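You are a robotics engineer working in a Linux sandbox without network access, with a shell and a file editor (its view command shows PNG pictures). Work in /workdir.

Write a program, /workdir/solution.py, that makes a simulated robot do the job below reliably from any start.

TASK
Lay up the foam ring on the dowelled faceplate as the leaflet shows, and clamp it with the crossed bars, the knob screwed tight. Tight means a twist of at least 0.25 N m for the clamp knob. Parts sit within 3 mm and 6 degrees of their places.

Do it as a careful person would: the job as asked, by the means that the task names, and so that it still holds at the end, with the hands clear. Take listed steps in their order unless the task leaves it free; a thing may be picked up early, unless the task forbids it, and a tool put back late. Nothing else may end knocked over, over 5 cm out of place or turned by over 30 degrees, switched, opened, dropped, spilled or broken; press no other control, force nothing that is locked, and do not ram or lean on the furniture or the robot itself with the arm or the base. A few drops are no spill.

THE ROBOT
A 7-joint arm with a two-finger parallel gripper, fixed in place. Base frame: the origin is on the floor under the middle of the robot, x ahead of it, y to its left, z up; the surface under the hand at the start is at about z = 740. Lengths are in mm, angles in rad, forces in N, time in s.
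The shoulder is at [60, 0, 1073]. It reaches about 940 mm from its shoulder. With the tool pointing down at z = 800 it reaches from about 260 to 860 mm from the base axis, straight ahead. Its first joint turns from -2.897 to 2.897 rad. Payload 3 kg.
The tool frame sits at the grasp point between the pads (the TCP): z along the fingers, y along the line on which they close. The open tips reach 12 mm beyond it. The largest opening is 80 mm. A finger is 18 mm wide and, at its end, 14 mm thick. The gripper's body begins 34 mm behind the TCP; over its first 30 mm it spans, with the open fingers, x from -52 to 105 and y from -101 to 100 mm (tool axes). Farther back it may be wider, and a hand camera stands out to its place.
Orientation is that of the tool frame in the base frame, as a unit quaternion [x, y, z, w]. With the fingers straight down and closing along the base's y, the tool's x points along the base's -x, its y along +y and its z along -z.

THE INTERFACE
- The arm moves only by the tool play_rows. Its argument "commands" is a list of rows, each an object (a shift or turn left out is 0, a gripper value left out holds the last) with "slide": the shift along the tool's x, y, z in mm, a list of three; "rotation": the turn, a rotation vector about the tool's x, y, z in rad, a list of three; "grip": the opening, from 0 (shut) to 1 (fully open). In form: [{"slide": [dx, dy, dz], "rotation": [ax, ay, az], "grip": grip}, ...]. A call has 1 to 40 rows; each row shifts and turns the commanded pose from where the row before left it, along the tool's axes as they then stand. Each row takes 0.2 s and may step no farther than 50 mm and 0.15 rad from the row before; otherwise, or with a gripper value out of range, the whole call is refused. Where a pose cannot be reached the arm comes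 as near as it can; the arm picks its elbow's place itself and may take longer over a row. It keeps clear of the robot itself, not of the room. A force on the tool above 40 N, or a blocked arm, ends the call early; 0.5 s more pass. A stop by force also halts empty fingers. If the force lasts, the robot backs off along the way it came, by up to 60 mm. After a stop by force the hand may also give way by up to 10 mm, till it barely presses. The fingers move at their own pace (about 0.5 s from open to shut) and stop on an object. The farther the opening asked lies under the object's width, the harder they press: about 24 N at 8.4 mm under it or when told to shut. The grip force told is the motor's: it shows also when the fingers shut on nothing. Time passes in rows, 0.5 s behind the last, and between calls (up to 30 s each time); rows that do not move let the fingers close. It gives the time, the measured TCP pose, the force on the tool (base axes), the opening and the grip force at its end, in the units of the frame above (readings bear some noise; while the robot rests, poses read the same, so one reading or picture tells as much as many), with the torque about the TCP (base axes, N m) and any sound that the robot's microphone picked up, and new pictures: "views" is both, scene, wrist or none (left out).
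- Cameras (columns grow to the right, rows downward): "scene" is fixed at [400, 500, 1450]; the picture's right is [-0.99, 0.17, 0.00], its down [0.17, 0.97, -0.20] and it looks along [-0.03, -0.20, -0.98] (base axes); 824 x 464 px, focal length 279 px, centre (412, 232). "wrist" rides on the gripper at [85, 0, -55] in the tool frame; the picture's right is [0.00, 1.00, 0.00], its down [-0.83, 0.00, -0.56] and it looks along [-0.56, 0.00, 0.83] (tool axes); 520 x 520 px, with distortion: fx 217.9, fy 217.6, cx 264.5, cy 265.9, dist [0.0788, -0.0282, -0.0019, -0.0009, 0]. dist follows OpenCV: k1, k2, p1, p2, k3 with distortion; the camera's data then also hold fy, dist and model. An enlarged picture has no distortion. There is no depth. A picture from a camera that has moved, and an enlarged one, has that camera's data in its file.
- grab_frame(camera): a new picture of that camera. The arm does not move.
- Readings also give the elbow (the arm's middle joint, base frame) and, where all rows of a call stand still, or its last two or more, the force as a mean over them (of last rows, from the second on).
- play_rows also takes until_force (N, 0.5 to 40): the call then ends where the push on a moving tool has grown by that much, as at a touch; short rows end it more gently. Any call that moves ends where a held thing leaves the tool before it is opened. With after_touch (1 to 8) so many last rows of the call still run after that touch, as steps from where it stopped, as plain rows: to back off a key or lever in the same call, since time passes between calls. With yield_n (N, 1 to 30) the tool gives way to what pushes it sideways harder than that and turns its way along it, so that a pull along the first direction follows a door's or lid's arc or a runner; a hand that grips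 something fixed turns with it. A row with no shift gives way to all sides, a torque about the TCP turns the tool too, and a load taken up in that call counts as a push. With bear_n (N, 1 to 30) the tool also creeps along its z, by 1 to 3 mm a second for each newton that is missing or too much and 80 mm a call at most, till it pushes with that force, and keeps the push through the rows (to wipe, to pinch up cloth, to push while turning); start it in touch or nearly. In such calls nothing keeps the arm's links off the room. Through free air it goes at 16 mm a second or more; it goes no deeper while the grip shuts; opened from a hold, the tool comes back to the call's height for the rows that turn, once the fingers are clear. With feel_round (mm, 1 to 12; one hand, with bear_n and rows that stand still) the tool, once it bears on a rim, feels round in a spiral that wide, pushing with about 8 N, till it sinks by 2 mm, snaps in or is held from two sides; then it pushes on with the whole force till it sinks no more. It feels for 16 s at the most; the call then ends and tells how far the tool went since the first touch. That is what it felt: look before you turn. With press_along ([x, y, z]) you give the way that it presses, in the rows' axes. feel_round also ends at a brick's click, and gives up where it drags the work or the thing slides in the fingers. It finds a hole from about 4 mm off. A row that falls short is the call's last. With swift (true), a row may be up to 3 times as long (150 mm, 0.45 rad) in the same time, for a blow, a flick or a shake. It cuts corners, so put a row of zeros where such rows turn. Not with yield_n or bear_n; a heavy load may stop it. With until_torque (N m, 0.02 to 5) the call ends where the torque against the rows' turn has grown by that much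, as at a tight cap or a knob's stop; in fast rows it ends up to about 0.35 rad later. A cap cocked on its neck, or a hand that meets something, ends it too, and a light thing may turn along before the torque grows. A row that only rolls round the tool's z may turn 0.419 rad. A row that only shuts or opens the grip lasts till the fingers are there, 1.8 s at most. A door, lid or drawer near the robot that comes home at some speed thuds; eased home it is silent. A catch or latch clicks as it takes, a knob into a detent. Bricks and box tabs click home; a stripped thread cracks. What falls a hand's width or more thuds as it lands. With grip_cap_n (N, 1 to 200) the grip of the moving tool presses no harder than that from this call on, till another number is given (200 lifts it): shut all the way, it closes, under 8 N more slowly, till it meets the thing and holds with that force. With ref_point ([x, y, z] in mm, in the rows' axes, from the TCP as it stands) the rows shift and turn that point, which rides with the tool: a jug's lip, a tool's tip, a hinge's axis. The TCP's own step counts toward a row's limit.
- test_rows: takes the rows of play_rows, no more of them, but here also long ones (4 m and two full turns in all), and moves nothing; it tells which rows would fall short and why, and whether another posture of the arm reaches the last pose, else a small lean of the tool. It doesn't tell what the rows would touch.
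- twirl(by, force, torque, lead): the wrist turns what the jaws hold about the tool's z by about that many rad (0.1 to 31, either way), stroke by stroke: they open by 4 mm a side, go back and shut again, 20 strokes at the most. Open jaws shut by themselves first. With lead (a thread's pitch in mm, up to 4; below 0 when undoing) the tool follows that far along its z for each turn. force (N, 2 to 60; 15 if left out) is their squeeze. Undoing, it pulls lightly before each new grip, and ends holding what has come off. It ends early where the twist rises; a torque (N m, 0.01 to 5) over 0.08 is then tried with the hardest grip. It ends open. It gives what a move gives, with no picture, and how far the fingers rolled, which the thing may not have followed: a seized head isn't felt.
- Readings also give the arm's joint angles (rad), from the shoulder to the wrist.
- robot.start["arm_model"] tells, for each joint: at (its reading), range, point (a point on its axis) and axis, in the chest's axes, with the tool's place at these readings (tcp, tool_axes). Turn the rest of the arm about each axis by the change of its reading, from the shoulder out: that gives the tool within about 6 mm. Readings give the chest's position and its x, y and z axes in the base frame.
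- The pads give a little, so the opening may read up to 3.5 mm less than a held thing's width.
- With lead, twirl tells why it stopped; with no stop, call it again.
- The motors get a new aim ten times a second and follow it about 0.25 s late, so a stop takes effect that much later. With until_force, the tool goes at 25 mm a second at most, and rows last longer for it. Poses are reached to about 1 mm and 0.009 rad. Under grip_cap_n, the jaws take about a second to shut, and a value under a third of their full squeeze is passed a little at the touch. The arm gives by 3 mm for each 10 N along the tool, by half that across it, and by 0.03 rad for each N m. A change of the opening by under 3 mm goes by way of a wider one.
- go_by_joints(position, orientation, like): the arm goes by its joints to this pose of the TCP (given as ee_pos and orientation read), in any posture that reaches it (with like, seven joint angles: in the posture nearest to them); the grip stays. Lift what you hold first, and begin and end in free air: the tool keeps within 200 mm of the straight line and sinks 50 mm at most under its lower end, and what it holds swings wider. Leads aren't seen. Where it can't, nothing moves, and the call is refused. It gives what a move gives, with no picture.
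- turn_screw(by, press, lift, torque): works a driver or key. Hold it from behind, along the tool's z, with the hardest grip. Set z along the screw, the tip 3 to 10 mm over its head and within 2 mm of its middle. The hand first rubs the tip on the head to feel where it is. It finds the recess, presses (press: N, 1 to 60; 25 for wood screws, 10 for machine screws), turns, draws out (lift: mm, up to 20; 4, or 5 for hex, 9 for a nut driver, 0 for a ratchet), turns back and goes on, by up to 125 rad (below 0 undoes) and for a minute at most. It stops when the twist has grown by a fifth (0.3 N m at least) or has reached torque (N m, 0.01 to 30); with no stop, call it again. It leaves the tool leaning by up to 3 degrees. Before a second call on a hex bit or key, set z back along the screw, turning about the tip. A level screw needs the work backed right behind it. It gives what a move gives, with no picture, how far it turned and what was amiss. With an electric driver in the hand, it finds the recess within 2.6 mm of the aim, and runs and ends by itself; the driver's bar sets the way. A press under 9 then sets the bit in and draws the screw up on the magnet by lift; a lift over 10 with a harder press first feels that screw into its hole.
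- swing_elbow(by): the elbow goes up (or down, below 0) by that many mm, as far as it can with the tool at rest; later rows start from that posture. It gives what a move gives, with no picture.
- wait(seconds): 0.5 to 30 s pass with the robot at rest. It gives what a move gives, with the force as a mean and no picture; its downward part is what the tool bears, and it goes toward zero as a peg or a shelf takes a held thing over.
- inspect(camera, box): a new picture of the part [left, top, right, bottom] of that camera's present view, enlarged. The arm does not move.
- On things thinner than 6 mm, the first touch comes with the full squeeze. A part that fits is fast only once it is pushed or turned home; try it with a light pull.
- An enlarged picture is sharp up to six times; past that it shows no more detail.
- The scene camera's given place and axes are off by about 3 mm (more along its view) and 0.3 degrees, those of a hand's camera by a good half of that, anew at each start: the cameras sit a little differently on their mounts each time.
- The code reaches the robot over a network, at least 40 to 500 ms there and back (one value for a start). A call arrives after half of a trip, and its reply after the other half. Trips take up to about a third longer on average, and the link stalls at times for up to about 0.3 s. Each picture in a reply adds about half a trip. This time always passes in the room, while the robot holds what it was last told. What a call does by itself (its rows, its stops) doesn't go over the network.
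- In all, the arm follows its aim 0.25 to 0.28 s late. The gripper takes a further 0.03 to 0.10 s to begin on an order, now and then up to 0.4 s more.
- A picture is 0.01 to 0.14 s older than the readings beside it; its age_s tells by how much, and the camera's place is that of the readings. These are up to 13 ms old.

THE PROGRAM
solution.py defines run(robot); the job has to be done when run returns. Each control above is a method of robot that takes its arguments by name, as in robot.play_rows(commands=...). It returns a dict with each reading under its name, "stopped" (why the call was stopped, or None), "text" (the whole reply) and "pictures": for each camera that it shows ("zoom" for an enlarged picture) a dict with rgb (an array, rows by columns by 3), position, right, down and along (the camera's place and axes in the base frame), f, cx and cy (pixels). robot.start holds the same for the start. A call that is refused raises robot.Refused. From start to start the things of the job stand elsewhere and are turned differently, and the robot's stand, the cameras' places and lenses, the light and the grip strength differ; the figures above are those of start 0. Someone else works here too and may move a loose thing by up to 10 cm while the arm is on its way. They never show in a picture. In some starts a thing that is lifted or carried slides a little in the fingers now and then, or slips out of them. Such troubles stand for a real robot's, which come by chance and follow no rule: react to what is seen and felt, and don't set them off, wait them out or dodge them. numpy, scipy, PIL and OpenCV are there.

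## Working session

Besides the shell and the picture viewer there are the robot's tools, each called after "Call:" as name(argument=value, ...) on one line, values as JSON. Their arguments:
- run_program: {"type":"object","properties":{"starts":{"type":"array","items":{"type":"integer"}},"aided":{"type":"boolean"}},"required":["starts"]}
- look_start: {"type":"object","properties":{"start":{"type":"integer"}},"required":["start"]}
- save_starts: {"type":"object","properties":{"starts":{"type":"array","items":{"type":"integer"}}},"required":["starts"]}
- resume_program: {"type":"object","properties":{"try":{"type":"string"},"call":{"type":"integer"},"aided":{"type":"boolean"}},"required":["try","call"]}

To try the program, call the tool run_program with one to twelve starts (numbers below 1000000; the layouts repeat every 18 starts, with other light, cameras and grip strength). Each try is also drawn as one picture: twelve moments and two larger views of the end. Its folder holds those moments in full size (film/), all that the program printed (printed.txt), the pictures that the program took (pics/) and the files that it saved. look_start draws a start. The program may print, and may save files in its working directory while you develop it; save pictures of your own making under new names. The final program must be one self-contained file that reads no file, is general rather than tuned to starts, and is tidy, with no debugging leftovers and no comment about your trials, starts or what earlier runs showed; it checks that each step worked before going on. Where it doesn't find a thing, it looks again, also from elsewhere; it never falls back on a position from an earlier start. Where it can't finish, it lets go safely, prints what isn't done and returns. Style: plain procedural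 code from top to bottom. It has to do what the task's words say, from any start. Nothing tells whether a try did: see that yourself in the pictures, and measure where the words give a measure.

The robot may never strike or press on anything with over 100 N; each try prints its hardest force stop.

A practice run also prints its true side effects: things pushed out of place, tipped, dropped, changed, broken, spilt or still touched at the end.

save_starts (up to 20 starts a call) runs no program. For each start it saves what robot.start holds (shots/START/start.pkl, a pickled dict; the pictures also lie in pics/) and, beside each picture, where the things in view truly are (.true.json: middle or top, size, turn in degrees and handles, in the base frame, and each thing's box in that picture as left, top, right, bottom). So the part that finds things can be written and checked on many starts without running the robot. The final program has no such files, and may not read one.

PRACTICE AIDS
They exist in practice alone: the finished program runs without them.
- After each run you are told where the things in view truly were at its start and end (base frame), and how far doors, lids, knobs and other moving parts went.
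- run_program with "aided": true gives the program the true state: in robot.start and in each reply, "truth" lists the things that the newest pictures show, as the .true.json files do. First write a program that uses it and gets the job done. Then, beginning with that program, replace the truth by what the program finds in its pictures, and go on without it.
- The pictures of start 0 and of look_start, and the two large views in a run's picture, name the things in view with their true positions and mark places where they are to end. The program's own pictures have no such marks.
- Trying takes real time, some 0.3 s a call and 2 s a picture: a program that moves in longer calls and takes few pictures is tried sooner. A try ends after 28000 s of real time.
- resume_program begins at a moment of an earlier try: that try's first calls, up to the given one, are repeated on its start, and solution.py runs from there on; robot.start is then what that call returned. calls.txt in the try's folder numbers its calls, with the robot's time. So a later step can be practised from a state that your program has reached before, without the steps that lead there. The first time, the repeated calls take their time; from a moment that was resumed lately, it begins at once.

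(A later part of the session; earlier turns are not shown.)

```bash
cd /workdir; cat src/f_act.py
```

```text
# ---------------------------------------------------------------- picking up

def creep(target, step, force):
    """Moves slowly to the target, but stops at a touch of that force. Tells whether it got there."""
    return follow([target], step, until_force=force)


def other_readings(part):
    """The poses that would have looked much like the part's own from where it was last seen."""
    kind, where, eye = part['kind'], part['pose'], part['seen_from']
    own = POINTS[kind].mean(0)
    place = apply(where, own)
    poses = [turned_over(eye, where)] if kind == 'knob' else rolled_over(kind, where)
    if not is_plain_upright(kind, where):
        poses += [shifted(where, along_ray(eye, place, place[2] + rise) - place) for rise in (-24, -16, -8, 8, 16, 24)]
        poses.append(flat(*along_ray(eye, place, job['table'] + HEIGHT[kind] + own[2]), yaw_of(where)) @ pose(-own))
    return poses


def look_closely(part):
    """Measures the part from where the hand is. If it is no longer there, looks round for it."""
    kind = part['kind']
    view = take_view(surroundings(kind, part['pose'], 25))
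    view['solids'] = solids_near(middle(kind, part['pose']), part)
    others = [fit_lying(view, kind, guess, (9,) + SPANS) for guess in other_readings(part)]
    fits = [(where, met - 0.03) for where, met in others if could_rest(kind, where)]
    where, met = max(fits + [fit_lying(view, kind, part['pose'])], key=lambda fit: fit[1])
    if met > 0.55 and looks_right(view, kind, colour_map(view, kind, job['grey']), where, 0.5):
        part.update(pose=where, seen_from=eye_of(view))
        return True
    distrust(part)
    return False


def distrust(part):
    """Takes the part's pose for a mistake and looks for the part again."""
    forget(part)
    job['mirages'].append(part['pose'])
    search_near(middle(part['kind'], part['pose']))


def search_near(place):
    update_parts(look_over(place, 330), place, 280)


def hover_over(part, tool, opening):
    """Goes to just above this pose and measures the part. Tells whether it lies where it was thought to."""
    before = part['pose']
    if not go_to(backed(tool, HOVER), opening=opening):
        part['failures'] += 1
        return False
    return look_closely(part) and apart(part['kind'], before, part['pose']) < 3


def slide(part, shift, tool):
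    """Draws the part along the table under the light touch of the shut fingers."""
    if not hover_over(part, tool, 0):
        return
    if creep(raised(tool, 5), 4.0, 4) and not creep(raised(tool, -5), 1.0, 3):
        pressed = raised(job['aim'], -1.0)
        follow([pressed, shifted(pressed, shift)], 3.5, until_force=14)
    follow([raised(tool_now(), HOVER)])
    part['pose'] = shifted(part['pose'], (tool_now()[:3, 3] - tool[:3, 3]) * (1, 1, 0))
    search_near(middle(part['kind'], part['pose']))


def slide_free(part):
    """Slides the part toward where it can be picked. Tells whether there was a way to try."""
    plan = plan_slide(part)
    if plan is not None:
        slide(part, *plan)
    return plan is not None


def descend(tool):
    return creep(backed(tool, 22), 4.0, 6) and creep(backed(tool, 3), 3.0, 6) and creep(tool, 1.5, 6)


def has_slipped():
    return 'left the tool' in (job['reading']['stopped'] or '')


def is_holding(kind):
    return abs(job['reading']['opening'] - grip_width(kind)) < 4.5 and not has_slipped()


def first_hold(part, tool):
    """How the part sits in the fingers while it still lies there. Notes by how much fit_held misjudges its distance."""
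    kind, now = part['kind'], inverse(tool_now())
    held = shifted(now @ part['pose'], (0, -apply(now, tool[:3, 3])[1], 0))
    view, job['misjudged'] = take_view(), np.zeros(3)
    where, met = fit_shape(view, kind, tool_now() @ held, (1.5, 1.5, 0, 0, 0, 0.03), (2, 1.2, 0.8, 0.6))
    if met > 0.7 and tilt_of(kind, where) < 0.01:
        held = now @ where
        seen = fit_held(view, kind, held)
        if seen is not None and apart(kind, seen, held) < 6:
            job['misjudged'] = middle(kind, seen) - middle(kind, held)
    return held


def pick(part, grasp):
    """Takes up the part. Gives its pose in the tool's frame, or None."""
    kind, opening = part['kind'], grip_width(part['kind']) + APPROACH_GAP
    if not hover_over(part, part['pose'] @ grasp, opening):
        return None
    tool = part['pose'] @ grasp
    if descend(tool):
        set_grip(0)
        if is_holding(kind):
            forget(part)
            job['carried'] = (part, inverse(grasp))
            return first_hold(part, tool)
        set_grip(opening)
    part['failures'] += 0.5
    follow([backed(tool_now(), HOVER)])
    search_near(middle(kind, part['pose']))
    return None


def let_go(kind):
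    job['carried'] = None
    set_grip(grip_width(kind) + RELEASE_GAP)
    follow([raised(job['aim'], 20)], 10.0)
    follow([raised(job['aim'], 45)] * 3)


def set_down(kind, tools):
    """Sets the held part on the table, in the first of these poses that the tool reaches. Gives where it let go."""
    for tool in tools:
        if go_to(raised(tool, HOVER), hanging=HEIGHT[kind]):
            if creep(raised(tool, 8), 4.0, 4):
                creep(raised(tool, -4), 1.0, 3)
            break
        if not is_holding(kind):
            break
    tool = tool_now()
    let_go(kind)
    return tool


def stand_up(part):
    """Stands a toppled round part up, or lays it where there is room for that. Tells whether there was a way to try."""
    kind, spots = part['kind'], free_spots(part)
    plan = plan_righting(part, part['pose'], spots) or plan_moving(part, spots)
    held = None if plan is None else pick(part, plan[0])
    if held is not None:
        part['pose'] = set_down(kind, [plan[1], part['pose'] @ plan[0]]) @ held
        job['parts'].append(part)
        search_near(middle(kind, part['pose']))
    return plan is not None


def tip_over(part):
    """Tips a segment or bar from its edge onto its bottom. Tells whether there was a way to try."""
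    plan = plan_tipping(part, part['pose'])
    if plan is not None and hover_over(part, plan[0], TIPPING_OPENING):
        if creep(plan[0], 4.0, 4):
            creep(shifted(*plan), 4.0, 10)
        follow([raised(tool_now(), HOVER)])
        forget(part)
        search_near(middle(part['kind'], part['pose']))
    return plan is not None


def turn_over(part):
    """Turns a bar end over end, letting it swivel between the pads. Tells whether there was a way to try."""
    plan = plan_turning_over(part, part['pose'])
    if plan is not None and pick(part, plan[0]) is not None:
        path = plan[1]
        if go_to(raised(path[0], 25), hanging=2 * BAR_HALF_LENGTH):
            creep(raised(path[0], -4), 2.0, 3)
            follow(path[1:], 5.0, until_force=25)
        place = tool_now()[:3, 3]
        let_go(part['kind'])
        search_near(place)
    return plan is not None


def put_right(part):
    """Works at bringing a toppled part upright. Tells whether there was a way to try."""
    kind, where = part['kind'], part['pose']
    if not is_toppled(kind, where):
        return False
    return (stand_up if kind in ROUNDS else turn_over if is_upside_down(kind, where) else tip_over)(part)


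# ---------------------------------------------------------------- laying on

def entry_height(kind):
    """How far above its seat the part is when its hole meets the pin's tip."""
    depth = HEIGHT[kind] / 2 if kind == 'blue' else HEIGHT[kind]
    return (DOWEL_HEIGHT if kind in SEGMENTS else STUD_HEIGHT) + depth - SEAT[kind]


def release_height(kind, tool):
    """How far above its seat the part is let go: the hand cannot pass the stud, nor the knob the thread."""
    points = stack_points()
    for height in np.arange(THREAD_RUN if kind == 'knob' else 0.5, entry_height(kind)):
        if hand_clearance(raised(tool, height), grip_width(kind) + RELEASE_GAP, points) > 2:
            return height
    return entry_height(kind)


def slid_poses(kind, held):
    """The poses that the part may have slid to between the pads."""
    for along, down, pitch in itertools.product(range(-16, 17, 4), (-4, 0, 4, 8, 12), (0, -0.1, 0.1, -0.22, 0.22)):
        if kind in SEGMENTS:
            yield pose((0, 0, down), (0, pitch, 0)) @ held @ flat(0, 0, 0, along / 85)
        else:
            yield pose((along, 0, down), (0, pitch, 0)) @ held


def fit_held(view, kind, held):
    """How the part sits in the fingers, or None if the picture doesn't show it there."""
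    tool, view = shifted(tool_now(), tool_now()[:3, :3] @ job['misjudged']), dict(view, solids=[])
    leeway, spans = (2, 2, 1, 0.02, 0.02, 0.03), FINE_SPANS + (0.6,)
    where, met = fit_shape(view, kind, tool @ held, leeway, spans)
    if met < 0.8 or apart(kind, where, tool @ held) > 4:
        rough = [fit_shape(view, kind, tool @ slid, (3, 3, 3, 0.05, 0.05, 0.05), (3, 1.5))
                 for slid in slid_poses(kind, held)]
        for guess, _ in sorted(rough, key=lambda fit: -fit[1])[:8]:
            other, other_met = fit_shape(view, kind, guess, leeway, spans[1:])
            if other_met > met + 0.02:
                where, met = other, other_met
    return inverse(tool) @ where if met > 0.6 else None


def plate_in_place(view):
    """Tells whether the picture shows the plate where it is held to be, and follows a slight shift."""
    where, met = fit_shape(view, 'plate', job['plate'], (3, 3, 0, 0, 0, 0.03), FINE_SPANS)
    if met > 0.55 and apart('plate', where, job['plate']) > 1.2:
        job['plate'] = where
    return met > 0.4


def tool_at_seat(seat, held):
    return job['plate'] @ seat @ inverse(held)


def line_up(kind, tool, held):
    """Brings the held part's middle just over its pins, by short steps that each correct the last."""
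    point = middle(kind, held)
    for height in (9, 5, 3, 2.2, 1.6, 2.2, 1.6, 2.2):
        if not creep(raised(tool, entry_height(kind) + height), 3.0, 5):
            return False
        if height < 4 and np.linalg.norm((apply(tool_now(), point) - apply(tool, point))[:2]) < 0.45:
            break
    return True


def lower_onto_pins(kind, tool, outward):
    """Lowers the held part over its pins, feeling round where it sticks. Tells whether it may now be let go."""
    entry, end = tool[2, 3] + entry_height(kind), tool[2, 3] + release_height(kind, tool)
    for nudge in NUDGES:
        way = shifted(tool, (*nudge, 0))
        if any(nudge):
            follow([raised(job['aim'], 2), at_height(way, job['aim'][2, 3] + 2)], 2.0)
        if tool_now()[2, 3] > entry - 4:
            creep(at_height(way, entry - 6), 1.5, 4)
        if tool_now()[2, 3] < entry - 4 and is_holding(kind):
            creep(at_height(shifted(way, outward), end), 2.0, 6)
        if tool_now()[2, 3] < end + 3 or not is_holding(kind):
            break
    return tool_now()[2, 3] < end + 3 and is_holding(kind)


def stands_on_stud(held):
    """Tells whether the held knob is seen upright on the stud, so that the jaws may open."""
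    held = fit_held(take_view(), 'knob', held)
    if held is None:
        return False
    where = inverse(job['plate']) @ tool_now() @ held
    return lean_of(where) < 0.08 and np.linalg.norm(where[:2, 3]) < 3.0


def turn_knob():
    """Turns the knob down its thread. Tells whether the twist rose to the torque asked for."""
    for _ in range(6):
        reply = job['robot'].twirl(by=25, force=15, torque=KNOB_TORQUE, lead=THREAD_PITCH)
        note(reply)
        if reply['stopped']:
            return 'torque' in reply['stopped']
    return False


def reach_knob(seat):
    """Brings the open fingers round the knob that stands on the stud. Tells whether that worked."""
    view = take_view(surroundings('knob', job['plate'] @ seat, 30))
    fits = [fit_shape(view, 'knob', raised(job['plate'] @ seat, z), (1, 1, 3, 0, 0, 0)) for z in range(0, 17, 4)]
    where, met = max(fits, key=lambda fit: fit[1])
    tool = tool_down(where[:3, 3] + GRASP_HEIGHT['knob'] * UP, polar(where[:3, 3])[1] + np.mean(YAW_RANGE))
    return met > 0.55 and go_to(raised(tool, HOVER), opening=grip_width('knob') + APPROACH_GAP) and descend(tool)


def screw_tight(seat):
    """Screws the knob down, taking a new grip if need be. Tells whether it is tight and stands on the washer."""
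    job['carried'] = None
    for _ in range(3):
        if not is_holding('knob') and not reach_knob(seat):
            return False
        tight = turn_knob()
        let_go('knob')
        if tight and is_seated('knob', seat):
            return True
    return False


def sits_well(kind, held):
    """Tells whether the part is held so that it can be laid on, and the knob so that it can be turned."""
    if kind == 'knob':
        return np.linalg.norm(apply(held, (0, 0, -14))[:2]) < 2.0 and lean_of(held) < 0.04
    return True


def bring_onto_pins(kind, held, seat):
    """Carries the held part to its seat. Gives how it is held, and whether it is on its pins, ready to be let go."""
    for _ in range(5):
        above = raised(tool_at_seat(seat, held), entry_height(kind) + (16 if kind in SEGMENTS else 26))
        if not go_to(above, hanging=HEIGHT[kind]) or not is_holding(kind):
            break
        view = take_view()
        measured = fit_held(view, kind, held)
        if measured is None:
            break
        moved, held = apart(kind, measured, held), measured
        view['solids'].append((kind, tool_now() @ held))
        if not plate_in_place(view) or not sits_well(kind, held):
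            break
        if moved > 5:
            continue
        outward = (job['plate'] @ seat)[:3, 0] * (kind in SEGMENTS)
        tool = shifted(tool_at_seat(seat, held), 0.2 * outward)
        if line_up(kind, tool, held) and lower_onto_pins(kind, tool, 0.8 * outward):
            if kind != 'knob' or stands_on_stud(held):
                return held, True
        if not is_holding(kind):
            break
        follow([at_height(job['aim'], above[2, 3])], 10.0)
    return held, False


def put_back(part, held):
    set_down(part['kind'], [part['pose'] @ inverse(held)])


def go_above(tools):
    """Brings the open hand above the first of these poses that it reaches, and gives that pose or None."""
    tools = itertools.islice(tools, 3)
    return next((tool for tool in tools if go_to(at_height(tool, travel_height(0)), opening=80)), None)


def pull_outward(kind, where, along, aside, points):
    """Hooks a finger behind the segment and pulls it outward, and that far aside. Tells whether there was a way."""
    shift = 11 * direction(yaw_of(where) + aside)
    tool = go_above(hook_poses(kind, where, along, shift, points))
    if tool is not None:
        if creep(raised(tool, 20), 4.0, 4) and creep(tool, 2.0, 4):
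            creep(shifted(tool, shift), 0.6, 3)
            follow([tool] * 2, 3.0)
        follow([at_height(tool, travel_height(0))] * 3)
    return tool is not None


def drag_outward(where, aside, points):
    """Presses a fingertip on the segment and draws it outward, and that far aside."""
    shift = 9 * direction(yaw_of(where) + aside)
    tool = go_above(fingertip_poses(where, shift, points))
    if tool is not None:
        creep(raised(tool, 30), 4.0, 4)
        creep(raised(tool, -6), 1.5, 8)
        pressed = raised(job['aim'], -4.5)
        follow([pressed, shifted(pressed, shift), shifted(pressed, shift + 8 * UP)], 1.5)
        follow([at_height(tool, travel_height(0))] * 3)


def settle(kind, seat):
    """Frees a segment that hangs on a neighbour's edge, using the play on the dowels. Tells whether it then sits."""
    neighbours = [(job['plate'] @ other, np.sign(yaw_of(inverse(seat) @ other)))
                  for name, other in job['placed'] if name == kind and angle_between(seat, other) < 2]
    hung = raised(job['plate'] @ seat, HEIGHT[kind] - 3)
    for along, aside in 2 * FREEING_ROUNDS:
        for where, side in neighbours:
            others = np.vstack([everything_but(None), apply(hung, POINTS[kind])])
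            others = others[solid_distance(kind, where, others) > 0.5]
            if not (along and pull_outward(kind, where, -along * side, aside * side, others)):
                drag_outward(where, aside * side, others)
        away = -aside * sum(side for _, side in neighbours)
        if not (along and pull_outward(kind, hung, 0.0, away, everything_but(None))):
            drag_outward(job['plate'] @ seat, away, everything_but(None))
        if is_seated(kind, seat):
            return True
    return False


def seen_on_seat(kind, seat):
    view = take_view()
    plate_in_place(dict(view, solids=view['solids'] + [(kind, job['plate'] @ seat)]))
    where, met = fit_shape(view, kind, job['plate'] @ seat, (0.7, 0.7, 2, 0.015, 0.015, 0.015), FINE_SPANS)
    off = np.linalg.norm(middle(kind, where) - middle(kind, job['plate'] @ seat))
    return met > (0.55 if kind in ROUNDS else 0.72) and off < 3.0 and apart(kind, where, job['plate'] @ seat) < 5


def is_seated(kind, seat):
    """Tells whether the part is seen on its seat, from where the hand is or else from elsewhere."""
    if seen_on_seat(kind, seat):
        return True
    for stand in CHECK_STANDS:
        go_to(plate_stand(job['plate'], *stand), opening=80)
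        if seen_on_seat(kind, seat):
            return True
    return False


def finish_seating(kind, seat):
    """Leaves the part that is on its pins in its final place. Tells whether that worked."""
    if kind == 'knob':
        return screw_tight(seat)
    return is_seated(kind, seat) or kind in SEGMENTS and settle(kind, seat)


def fetch(kind):
    """Takes up a part of this kind, after sliding one free if need be. Gives (part, its seat, how it is held)."""
    for _ in range(24):
        if kind in missing_kinds():
            survey(lambda: kind not in missing_kinds())
        parts = [part for part in job['parts'] if part['kind'] == kind]
        parts = [part for part in parts if is_over_plate(middle(kind, part['pose']), 0)] or parts
        plans = [plan for plan in ((*plan_pick(part), part) for part in parts) if plan[1] is not None]
        if plans:
            _, grasp, part = max(plans, key=lambda plan: plan[0])
            held = pick(part, grasp)
            if held is not None:
                return part, seat_for(kind, part['pose'], grasp), held
        elif not any(put_right(part) or slide_free(part) for part in parts):
            doubtful = [part for part in parts if not is_plain_upright(kind, part['pose'])]
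            if not doubtful:
                break
            distrust(doubtful[0])
    return None, None, None


def seen_on_pins(kind, seat):
    """Tells whether a part that is no longer in the fingers is seen on its pins."""
    go_to(plate_stand(job['plate'], *CHECK_STANDS[0]), opening=80)
    view = take_view(surroundings('plate', job['plate'], 20))
    heights = np.arange(0, entry_height(kind), 4.0)
    fits = [fit_shape(view, kind, raised(job['plate'] @ seat, z), (1, 1, 3, 0.05, 0.05, 0.02), FINE_SPANS)
            for z in heights]
    return max(met for _, met in fits) > 0.65


def do_step(kind):
    """Lays one part of this kind on the plate. Tells whether it sits there."""
    for _ in range(5):
        part, seat, held = fetch(kind)
        if part is None:
            return False
        held, on_pins = bring_onto_pins(kind, held, seat)
        place = tool_now()[:3, 3]
        if on_pins:
            if kind != 'knob':
                let_go(kind)
        elif is_holding(kind):
            put_back(part, held)
        else:
            let_go(kind)
            on_pins = seen_on_pins(kind, seat)
        if on_pins and finish_seating(kind, seat):
            job['placed'].append((kind, seat))
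            return True
        if on_pins and seen_on_pins(kind, seat) or not follow_plate():
            return False
        search_near(place)
        search_near(middle(kind, part['pose']))
    return False


def look_round():
    """Finds the plate, the leaflet and the parts. Tells whether the work can begin."""
    if not locate_plate():
        return False
    survey(lambda: job['leaflet'] is not None and not missing_kinds())
    if job['leaflet'] is None:
        return False
    points = apply(inverse(job['leaflet']), everything_but(None))
    low, high = points.min(0), points.max(0) * (0, 1, 0)
    job['stretch'] = cv2.convexHull(apply(job['leaflet'], corners(low, high))[:, :2].astype(np.float32))
    return True


def run(robot):
    job.update(robot=robot, table=TABLE_GUESS, mount=np.eye(4), leaflet=None, stretch=None, parts=[], placed=[],
               mirages=[], carried=None)
    note(robot.start)
    try:
        if look_round():
            while steps_left() and do_step(steps_left()[0]):
                pass
    except robot.Refused as refusal:
        print('A call was refused:', refusal)
        if job['carried']:
            put_back(*job['carried'])
    follow([at_height(job['aim'], max(job['aim'][2, 3], travel_height(60)))])
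    print('Not done: ' + ', '.join(steps_left()) if steps_left() else 'The ring is laid up and clamped tight.')
```

```bash
cd /workdir; cat src/c_vision.py
```

```text
# ---------------------------------------------------------------- pictures

def make_view(picture, on_hand):
    """An undistorted picture with its camera, its colour gradients and the mask of what the hand leaves free."""
    placed = pose(picture['position'])
    placed[:3, :3] = Rotation.from_matrix(np.c_[picture['right'], picture['down'], picture['along']]).as_matrix()
    rgb = np.asarray(picture['rgb'], np.float32)
    smooth = cv2.GaussianBlur(rgb / np.median(rgb), (0, 0), 0.8)
    view = dict(given=placed, camera=placed @ job['mount'] if on_hand else placed, f=picture['f'],
                centre=np.array([picture['cx'], picture['cy']]) - 0.5,
                log=np.log(cv2.GaussianBlur(rgb, (0, 0), 0.7) + 3),
                dx=cv2.Sobel(smooth, cv2.CV_32F, 1, 0) / 8, dy=cv2.Sobel(smooth, cv2.CV_32F, 0, 1) / 8,
                free=np.zeros(rgb.shape[:2], np.float32), solids=placed_parts())
    view['noise'] = max(0.003, float(np.median(np.linalg.norm(view['dx'], axis=2))))
    view['free'][2:-2, 2:-2] = 1
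    if on_hand:
        view['free'][max(0, int(picture['cy'] + 0.78 * picture['f'])):] = 0
        for low, high in finger_boxes(job['reading']['opening']):
            pixels = project(view, apply(tool_now(), corners(np.subtract(low, 1), np.add(high, 1))))[0]
            cv2.fillConvexPoly(view['free'], cv2.convexHull(np.round(pixels).astype(np.int32)), 0)
    return view


def take_view(points=None):
    """A picture from the hand's camera, enlarged to these points."""
    box = [0, 0, 520, 520]
    if points is not None:
        seen = (apply(inverse(tool_now()), points) - CAMERA_PLACE) @ CAMERA_AXES.T
        pixels = np.clip(265 + 222 * seen[:, :2] / np.maximum(seen[:, 2:], 10), 0, (520, 455))
        half = np.clip(np.ptp(pixels, axis=0).max() / 2 + 8, 45, 260)
        centre = np.clip((pixels.min(0) + pixels.max(0)) / 2, half, 520 - half)
        box = [int(v) for v in (*(centre - half), *(centre + half))]
    return make_view(job['robot'].inspect(camera='wrist', box=box)['pictures']['zoom'], True)


def surroundings(kind, where, margin):
    points = apply(where, EDGES[kind][::5, :3])
    return np.vstack([points + shift for shift in margin * np.vstack([np.eye(3)[:2], -np.eye(3)[:2]])])


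def project(view, points, camera=None):
    camera = view['camera'] if camera is None else camera
    seen = (points - camera[:3, 3]) @ camera[:3, :3]
    depth = np.maximum(seen[..., 2], 1.0)
    return view['centre'] + view['f'] * seen[..., :2] / depth[..., None], depth


def eye_of(view):
    return view['camera'][:3, 3]


def along_ray(eye, points, z):
    """Where the lines of sight through these points meet the level plane at z."""
    return eye + (points - eye) * (z - eye[2]) / (points[..., 2:] - eye[2])


def sample(image, pixels):
    pixels = np.clip(pixels, -9, 9999).astype(np.float32)
    return cv2.remap(image, pixels[..., 0], pixels[..., 1], cv2.INTER_LINEAR)


def on_plane(view, image, grid, z):
    """The image as it lies on the level plane at z, at the grid's points."""
    return sample(image, project(view, np.dstack([grid, np.full(grid.shape[:2], z)]))[0])


def make_grid(centre, half, cell):
    steps = np.arange(-np.ceil(half / cell), np.ceil(half / cell) + 1) * cell
    return np.stack(np.meshgrid(centre[0] + steps, centre[1] + steps), -1)


# ---------------------------------------------------------------- fitting a shape to the edges in a picture

def open_edges(view, kind, where):
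    """The shape's edge samples that none of the picture's solids hides. The knob's sides count only from the side."""
    edges, eye = EDGES[kind], apply(inverse(where), eye_of(view))
    if kind == 'knob' and abs(eye[2]) > 0.45 * np.linalg.norm(eye):
        edges = edges[edges[:, 11] != 0]
    points = apply(where, edges[:, :3])
    sight = eye_of(view) - points
    rays = points + sight / np.linalg.norm(sight, axis=1)[:, None] * np.arange(3.0, 130, 4)[:, None, None]
    hidden = np.zeros(len(points), bool)
    for other, place in view['solids']:
        hidden |= (solid_distance(other, place, rays) < 0.5).any(1)
    return edges[~hidden]


def match_edges(view, edges, where, span):
    """For each visible sample of the edges: the picture's best edge within span mm, and how far off it lies."""
    if len(edges) < 8:
        return None
    axes = where[:3, :3].T
    points = apply(where, edges[:, :3])
    sight = eye_of(view) - points
    sight /= np.linalg.norm(sight, axis=1)[:, None]
    side, cap = (edges[:, 6:9] @ axes * sight).sum(1), (edges[:, 9:12] @ axes * sight).sum(1)
    facing = np.where(edges[:, 11] == 0, np.abs(side) < 0.066, np.maximum(side, cap) > 0.1)
    pixels, depth = project(view, points)
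    seen = facing & (depth > 15) & (sample(view['free'], pixels[None])[0] > 0.9)
    if seen.sum() < 8:
        return None
    pixels, scale = pixels[seen], view['f'] / depth[seen]
    along = project(view, points[seen] + 0.2 * edges[seen, 3:6] @ axes)[0] - pixels
    along /= np.linalg.norm(along, axis=1)[:, None] + 1e-9
    across = np.c_[-along[:, 1], along[:, 0]]
    reach = np.maximum(span * scale, 1.5)
    steps = np.linspace(-1, 1, 2 * int(np.clip(reach.max(), 8, 40)) + 1)
    probes = pixels[:, None] + across[:, None] * (reach[:, None] * steps)[..., None]
    dx, dy = sample(view['dx'], probes), sample(view['dy'], probes)
    slope = [np.linalg.norm(dx * d[:, :1, None] + dy * d[:, 1:, None], axis=2) for d in (across, along)]
    strength = (slope[0] - 0.7 * slope[1]) * sample(view['free'], probes)
    peaks = (strength[:, 1:-1] >= strength[:, :-2]) & (strength[:, 1:-1] >= strength[:, 2:])
    best = 1 + np.argmax(peaks * np.sqrt(np.maximum(strength[:, 1:-1], 0)) * np.exp(-steps[1:-1] ** 2), axis=1)
    row = np.arange(len(best))
    before, peak, after = (strength[row, best + i] for i in (-1, 0, 1))
    between = np.clip((after - before) / (2 * (2 * peak - before - after) + 1e-9), -0.5, 0.5)
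    off = (steps[best] + between * (steps[1] - steps[0])) * reach
    found = peaks[row, best - 1] & (peak > 2.5 * view['noise'])
    return dict(seen=seen, points=edges[seen, :3][found], pixels=(pixels + across * off[:, None])[found],
                across=across[found], spread=np.maximum(0.35 * span * scale, 0.5)[found],
                agrees=found & (np.abs(off) < np.maximum(0.6 * scale, 0.9)))


def edge_misfit(view, match, where, camera=None):
    pixels = project(view, apply(where, match['points']), camera)[0]
    return ((pixels - match['pixels']) * match['across']).sum(1) / match['spread']


def robust_solve(misfit, values, leeway):
    """A few steps of least squares that ignore outliers; each value is held to zero within its leeway."""
    free = np.flatnonzero(leeway)
    nudges = np.eye(len(values))[free] * leeway * 1e-3
    values = values.copy()
    for _ in range(3):
        errors = misfit(values)
        slopes = np.array([(misfit(values + nudge) - errors) / 1e-3 for nudge in nudges])
        weighted = slopes / (1 + errors ** 2)
        step = np.linalg.solve(weighted @ slopes.T + np.eye(len(free)), weighted @ errors + values[free] / leeway[free])
        values[free] -= step * leeway[free]
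    return values


def fit_shape(view, kind, guess, leeway, spans=SPANS):
    """Fits the pose, free by leeway (shifts and turns, z up). Gives it with the share of edges met."""
    before, values, where = flat(*middle(kind, guess), yaw_of(guess)), np.zeros(6), guess
    after, edges = inverse(before) @ guess, open_edges(view, kind, guess)
    for span in spans:
        match = match_edges(view, edges, where, span)
        if match is None or len(match['points']) < 8:
            return where, 0.0
        values = robust_solve(lambda v: edge_misfit(view, match, before @ pose(v[:3], v[3:]) @ after),
                              values, np.array(leeway, float))
        where = before @ pose(values[:3], values[3:]) @ after
    return where, edges_met(view, kind, where)


def edges_met(view, kind, where):
    match = match_edges(view, open_edges(view, kind, where), where, 1.0)
    least = 0.25 * np.count_nonzero(EDGES[kind][:, 11])
    return 0.0 if match is None else match['agrees'].sum() / max(len(match['agrees']), least)


def fit_lying(view, kind, guess, spans=SPANS):
    """Fits a loose part at the guess's height and tilt and, unless it is plainly upright on the table, also freed."""
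    where, met = fit_shape(view, kind, guess, (10, 10, 0, 0, 0, 0.2), spans)
    if kind == 'knob' and met < 0.85:
        other, other_met = fit_shape(view, kind, turned_over(eye_of(view), where), (10, 10, 0, 0, 0, 0.2), spans)
        if other_met > met + 0.08:
            where, met = other, other_met
    if not is_plain_upright(kind, where) or kind not in ROUNDS and 0.3 < met < 0.85:
        other, other_met = fit_shape(view, kind, where, (8, 8, 4, 0.15, 0.15, 0.15), spans)
        if other_met > met + 0.08 and above_table(kind, other) > -5:
            where, met = other, other_met
    return where, met


def turned_over(eye, knob):
    """The knob's pose the other way up, with its star on the same line of sight."""
    other = knob @ pose((0, 0, -HEIGHT['knob']), (np.pi, 0, 0))
    stars = [apply(where, (0, 0, -KNOB_STAR / 2)) for where in (knob, other)]
    return shifted(other, along_ray(eye, stars[0], stars[1][2]) - stars[1])


def rolled_over(kind, where):
    """For a bar, its poses on each of its other three long faces, at rest on the same level."""
    axis = pose((0, 0, -HEIGHT[kind] / 2))
    poses = [where @ axis @ pose(turn=(quarter * np.pi / 2, 0, 0)) @ inverse(axis) for quarter in (1, 2, 3)]
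    return [raised(other, above_table(kind, where) - above_table(kind, other)) for other in poses if kind in BARS]


# ---------------------------------------------------------------- finding things

def grey_of(view, grid):
    """The table's colour: the median of the duller half of what lies at the grid's points."""
    colours = on_plane(view, view['log'], grid, job['table'])[on_plane(view, view['free'], grid, job['table']) > 0.9]
    tint = np.linalg.norm(colours - colours.mean(1, keepdims=True), axis=1)
    return np.median(colours[tint <= np.median(tint)], axis=0)


def colour_map(view, kind, grey):
    """For each pixel, from 0 to 1: how much it looks like this kind of part."""
    colours = view['log'] - grey
    red, blue = colours[..., 0] - colours[..., 1], colours[..., 2] - colours[..., 1]
    saturation = np.hypot(red, blue)
    if kind == 'knob':
        return np.clip((-0.4 - colours.mean(2)) / 0.25, 0, 1) * np.clip((0.35 - saturation) / 0.1, 0, 1)
    if kind == 'washer':
        return np.clip((0.2 - saturation) / 0.05, 0, 1) * np.clip((colours.mean(2) + 0.7) / 0.2, 0, 1)
    hue, least, most = COLOURS[kind]
    off_hue = np.abs((np.degrees(np.arctan2(blue, red)) - hue + 180) % 360 - 180)
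    width = 20 if kind in ('plain', 'prop', 'plate') else 30
    in_range = np.minimum(saturation / least - 0.8, 1.2 - saturation / most) / 0.25
    return np.clip(np.minimum((width - off_hue) / 8, in_range), 0, 1)


def best_places(score, count, least, window):
    peaks = np.argwhere((score == ndimage.maximum_filter(score, window)) & (score > least))
    return sorted(map(tuple, peaks), key=lambda index: -score[index])[:count]


def outline_guesses(view, kind, colour, grid, bottom, top):
    """Poses at which the part's outline fits the patches that have its colour both at its top and at its foot."""
    cell = grid[0, 1, 0] - grid[0, 0, 0]
    free = np.minimum(on_plane(view, view['free'], grid, top), on_plane(view, view['free'], grid, bottom + 3))
    filled = np.minimum(on_plane(view, colour, grid, top), on_plane(view, colour, grid, bottom + 3))
    filled = filled * free + 0.25 * (1 - free)
    patch = make_grid((0, 0), (ROUNDS.get(kind) or (120 if kind == 'plate' else 100)) + 15, cell)
    turns = np.radians(np.arange(0, 360 if kind in SEGMENTS else 180 if kind in BARS else 1, 5))
    scores = []
    for turn in turns:
        own = patch @ flat(0, 0, 0, turn)[:2, :2] + own_middle(kind)[:2]
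        distance = outline_distance(kind, own[..., 0], own[..., 1])
        inside, border = distance < -1, (distance > 2) & (distance < 14)
        scores.append(cv2.filter2D(filled, -1, (inside / inside.sum() - border / border.sum()).astype(np.float32)))
    scores = np.array(scores)
    return [flat(*grid[index], top, turns[scores[:, index[0], index[1]].argmax()]) @ pose(-own_middle(kind))
            for index in best_places(scores.max(0), 6, 0.4, int(50 / cell))]


def ring_guesses(view, kind, centre, half, top):
    """Poses at which the picture shows the round part's rim with the hole inside it."""
    grid = make_grid(centre, half, 1.25)
    shade = cv2.GaussianBlur(on_plane(view, view['log'].mean(2), grid, top), (0, 0), 0.7)
    dx, dy = cv2.Sobel(shade, cv2.CV_32F, 1, 0) / 8, cv2.Sobel(shade, cv2.CV_32F, 0, 1) / 8
    score = on_plane(view, view['free'], grid, top)
    for radius in (ROUNDS[kind], STUD_HOLE):
        total = np.zeros_like(shade)
        for angle in np.arange(24) * np.pi / 12:
            x, y, _ = direction(angle).astype(np.float32)
            slope = np.clip(np.abs(dx * x + dy * y) - 0.7 * np.abs(dy * x - dx * y), 0, 0.03) / 0.03
            total += np.roll(slope, (-round(radius * y / 1.25), -round(radius * x / 1.25)), (0, 1))
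        score = score * total / 24
    return [flat(*grid[index], top) for index in best_places(score, 8, 0.12, 15)]


def colour_share(view, kind, colour, where):
    """How much of the visible top face, or of a toppled part's core, has the part's colour."""
    own = make_grid(own_middle(kind), 100 if kind not in ROUNDS else 20, 4.0).reshape(-1, 2)
    own = own[(outline_distance(kind, *own.T) < -3) & (np.hypot(*own.T) > 8)]
    depth = HEIGHT[kind] * np.resize((0.3, 0.5, 0.7), len(own)) * is_toppled(kind, where)
    pixels = project(view, apply(where, np.c_[own, -depth]))[0][None]
    free = sample(view['free'], pixels)
    return (sample(colour, pixels) * free).sum() / max(free.sum(), 0.6 * len(own))


def looks_right(view, kind, colour, where, least=0.6):
    """Tells whether the part's colour fills it. The glossy knob may mirror the light; then its edges must tell."""
    return colour_share(view, kind, colour, where) > least or kind == 'knob' and edges_met(view, kind, where) > 0.75


def is_in_dark_stretch(view, colour, place):
    """Tells whether the knob's colour goes on round this place, as on the floor beyond the table."""
    ring = project(view, arc_edge(place, 55, 40)[:, :3])[0][None]
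    return sample(colour * view['free'], ring).sum() > 0.15 * sample(view['free'], ring).sum()


def is_behind_leaflet(view, place):
    if job['leaflet'] is None:
        return False
    ends = apply(inverse(job['leaflet']), [eye_of(view), place])
    behind = ends[:, 0] - LEAFLET_SLOPE * ends[:, 2]
    return behind[1] > 0 and abs(np.interp(0, behind, ends[:, 1])) < LEAFLET_HALF + 5


def is_open_table(view, place):
    """Tells whether the picture shows the table at this place, rather than the plate or the leaflet."""
    return not is_behind_leaflet(view, place) and not is_over_plate(place, 5) and polar(place)[0] < 1000


def overlap(kind, a, b):
    """Tells whether these two poses of a part take up much the same room."""
    return np.mean(solid_distance(kind, a, apply(b, POINTS[kind])) < 6) > 0.3


def upright_guesses(view, kind, colour, centre, half, level):
    """Rough poses of parts of this kind that stand upright at that level."""
    guesses, top = [], level + HEIGHT[kind]
    if kind in ('washer', 'knob'):
        guesses += ring_guesses(view, kind, centre, half, top)
    if kind != 'washer':
        guesses += outline_guesses(view, kind, colour, make_grid(centre, half, 3.0), level, top)
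    return guesses


def is_look_alike(view, kind, points):
    """Tells whether the picture shows a known loose part of this kind's colour at most of these points."""
    for part in job['parts']:
        if COLOURS.get(part['kind'], part['kind']) == COLOURS.get(kind, kind):
            on_top = along_ray(eye_of(view), points, part['pose'][2, 3])
            if np.mean(solid_distance(part['kind'], part['pose'], on_top) < 8) > 0.7:
                return True
    return False


def ways_to_lie(kind):
    """How the part may lie after a fall, as (roll, pitch)."""
    if kind in ROUNDS:
        return [(0, pitch) for pitch in ((0.8, np.pi / 2, np.pi) if kind == 'knob' else (0.4, 0.8, 1.2, np.pi / 2))]
    turns = [(0.25, 0), (0, 0.25), (0.5, 0), (0, 0.5), (0.5, 0.5), (0.5, -0.5), (0, 1.0)]
    turns.append((np.pi / 2, 0) if kind in BARS else (0, np.pi / 2))
    return [(sign * roll, sign * pitch) for roll, pitch in turns for sign in (-1, 1)]


def levels_near(place):
    """The heights at which a part may have come to rest round this place."""
    tops = {job['table'] + 23 * round((where[2, 3] - job['table']) / 23) for _, where in solids_near(place)}
    return sorted(tops | {job['table']})


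def tilted_guesses(view, kind, colour, centre, half):
    """Rough poses at which the part, toppled or leaning on something, fits the patches of its colour."""
    own = POINTS[kind].mean(0)
    grid, size = make_grid(centre, half, 3.0), np.linalg.norm(POINTS[kind] - own, axis=1).max()
    filled = ndimage.grey_closing(on_plane(view, colour * view['free'], grid, job['table'] + 20), 5)
    patches = cv2.GaussianBlur(filled, (0, 0), size / 8) - cv2.GaussianBlur(filled, (0, 0), size / 2)
    guesses = []
    for index in best_places(patches, 8, 0.15, int(size / 3)):
        place, fits = np.r_[grid[index], job['table'] + 20], []
        if (is_look_alike(view, kind, place[None]) or is_behind_leaflet(view, place)
                or kind == 'knob' and is_in_dark_stretch(view, colour, place)):
            continue
        yaws = np.arange(24) * np.pi / 12
        for (roll, pitch), yaw, level in itertools.product(ways_to_lie(kind), yaws, levels_near(place)):
            turned = flat(0, 0, 0, yaw) @ pose(turn=(roll, pitch, 0)) @ pose(-own)
            guess = shifted(turned, along_ray(eye_of(view), place, level - apply(turned, POINTS[kind])[:, 2].min()))
            if colour_share(view, kind, colour, guess) > 0.6:
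                fits.append(fit_shape(dict(view, solids=[]), kind, guess, (10, 10, 0, 0, 0, 0.2), (10, 5, 2.5)))
        guesses += [where for where, _ in sorted(fits, key=lambda fit: -fit[1])[:15]]
    return guesses


def could_rest(kind, where):
    """Tells whether the part so placed is neither sunk into another thing nor, beside the plate, in the air."""
    points, place = apply(where, POINTS[kind]), middle(kind, where)
    gaps = points[:, 2] - job['table']
    for solid in solids_near(place):
        gaps = np.minimum(gaps, solid_distance(*solid, points))
    return np.mean(gaps < -5) < 0.05 and (gaps.min() < 5 or is_over_plate(place, 20)) and within_table(place) > -150


def fallen_fits(view, kind, colour, centre, half):
    """Fits, as (pose, share of edges met), of a part that has fallen on its side, on another part or on the plate."""
    guesses = tilted_guesses(view, kind, colour, centre, half)
    for level in {job['table'] + 23, job['plate'][2, 3] + DOWEL_HEIGHT, *levels_near(job['plate'][:3, 3])}:
        for guess in upright_guesses(view, kind, colour, centre, half, level):
            guesses += [guess] + rolled_over(kind, guess)
    fits = [fit_lying(dict(view, solids=solids_near(middle(kind, guess))), kind, guess, (9,) + SPANS)
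            for guess in guesses]
    return [(where, met - 0.06) for where, met in fits
            if met > 0.66 and could_rest(kind, where) and not is_look_alike(view, kind, apply(where, POINTS[kind]))
            and not is_behind_leaflet(view, middle(kind, where)) and looks_right(view, kind, colour, where)
            and sum(apart(kind, where, mirage) < 6 for mirage in job['mirages']) < 2]


def find_parts(view, kind, centre, half, fallen):
    """The poses of the loose parts of this kind within half of the centre, if asked also of a fallen one."""
    colour = colour_map(view, kind, job['grey'])
    fits = [fit_lying(view, kind, guess) for guess in upright_guesses(view, kind, colour, centre, half, job['table'])]
    fits = [(where, met) for where, met in fits if is_open_table(view, middle(kind, where))]
    if fallen:
        fits += sorted(fallen_fits(view, kind, colour, centre, half), key=lambda fit: -fit[1])[:1]
    found = []
    for where, met in sorted(fits, key=lambda fit: -fit[1]):
        if met > 0.6 and looks_right(view, kind, colour, where) and not any(overlap(kind, where, b) for b in found):
            found.append(where)
    return found


def find_leaflet(view):
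    """Finds the leaflet's foot, a long straight step up to white, and turns the plate's frame to point its x there."""
    own = np.stack(np.meshgrid(np.arange(210.0, 420, 2), np.arange(-440.0, 441, 4)), -1)
    best, plates = 0.2, [job['plate'] @ flat(0, 0, 0, quarter * np.pi / 2) for quarter in range(4)]
    for plate, skew in itertools.product(plates, np.linspace(-0.08, 0.08, 17)):
        if plate[:3, 0] @ direction(polar(plate[:3, 3])[1]) < 0:
            continue
        frame = plate @ flat(0, 0, -PLATE_HEIGHT, skew)
        grid = own @ frame[:2, :2].T + frame[:2, 3]
        colours = on_plane(view, view['log'], grid, job['table']) - job['grey']
        free, light = on_plane(view, view['free'], grid, job['table']), colours.mean(2)
        white = (np.ptp(colours, axis=2) < 0.2) & (light > 0.1)
        step = np.clip((light[:, 5:] - light[:, :-5]) / 0.15, 0, 1) * white[:, 5:]
        plain = np.linalg.norm(colours[:, 5:] - colours[:, :-5], axis=2) < 0.1
        score = ndimage.uniform_filter1d((step - 0.5 * plain) * free[:, 5:] * free[:, :-5], int(LEAFLET_HALF / 2), 0,
                                         mode='constant')
        if score.max() > best:
            row, column = np.unravel_index(score.argmax(), score.shape)
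            best, job['plate'], job['leaflet'] = score.max(), plate, frame @ pose((*own[row, column + 2], 0))
```

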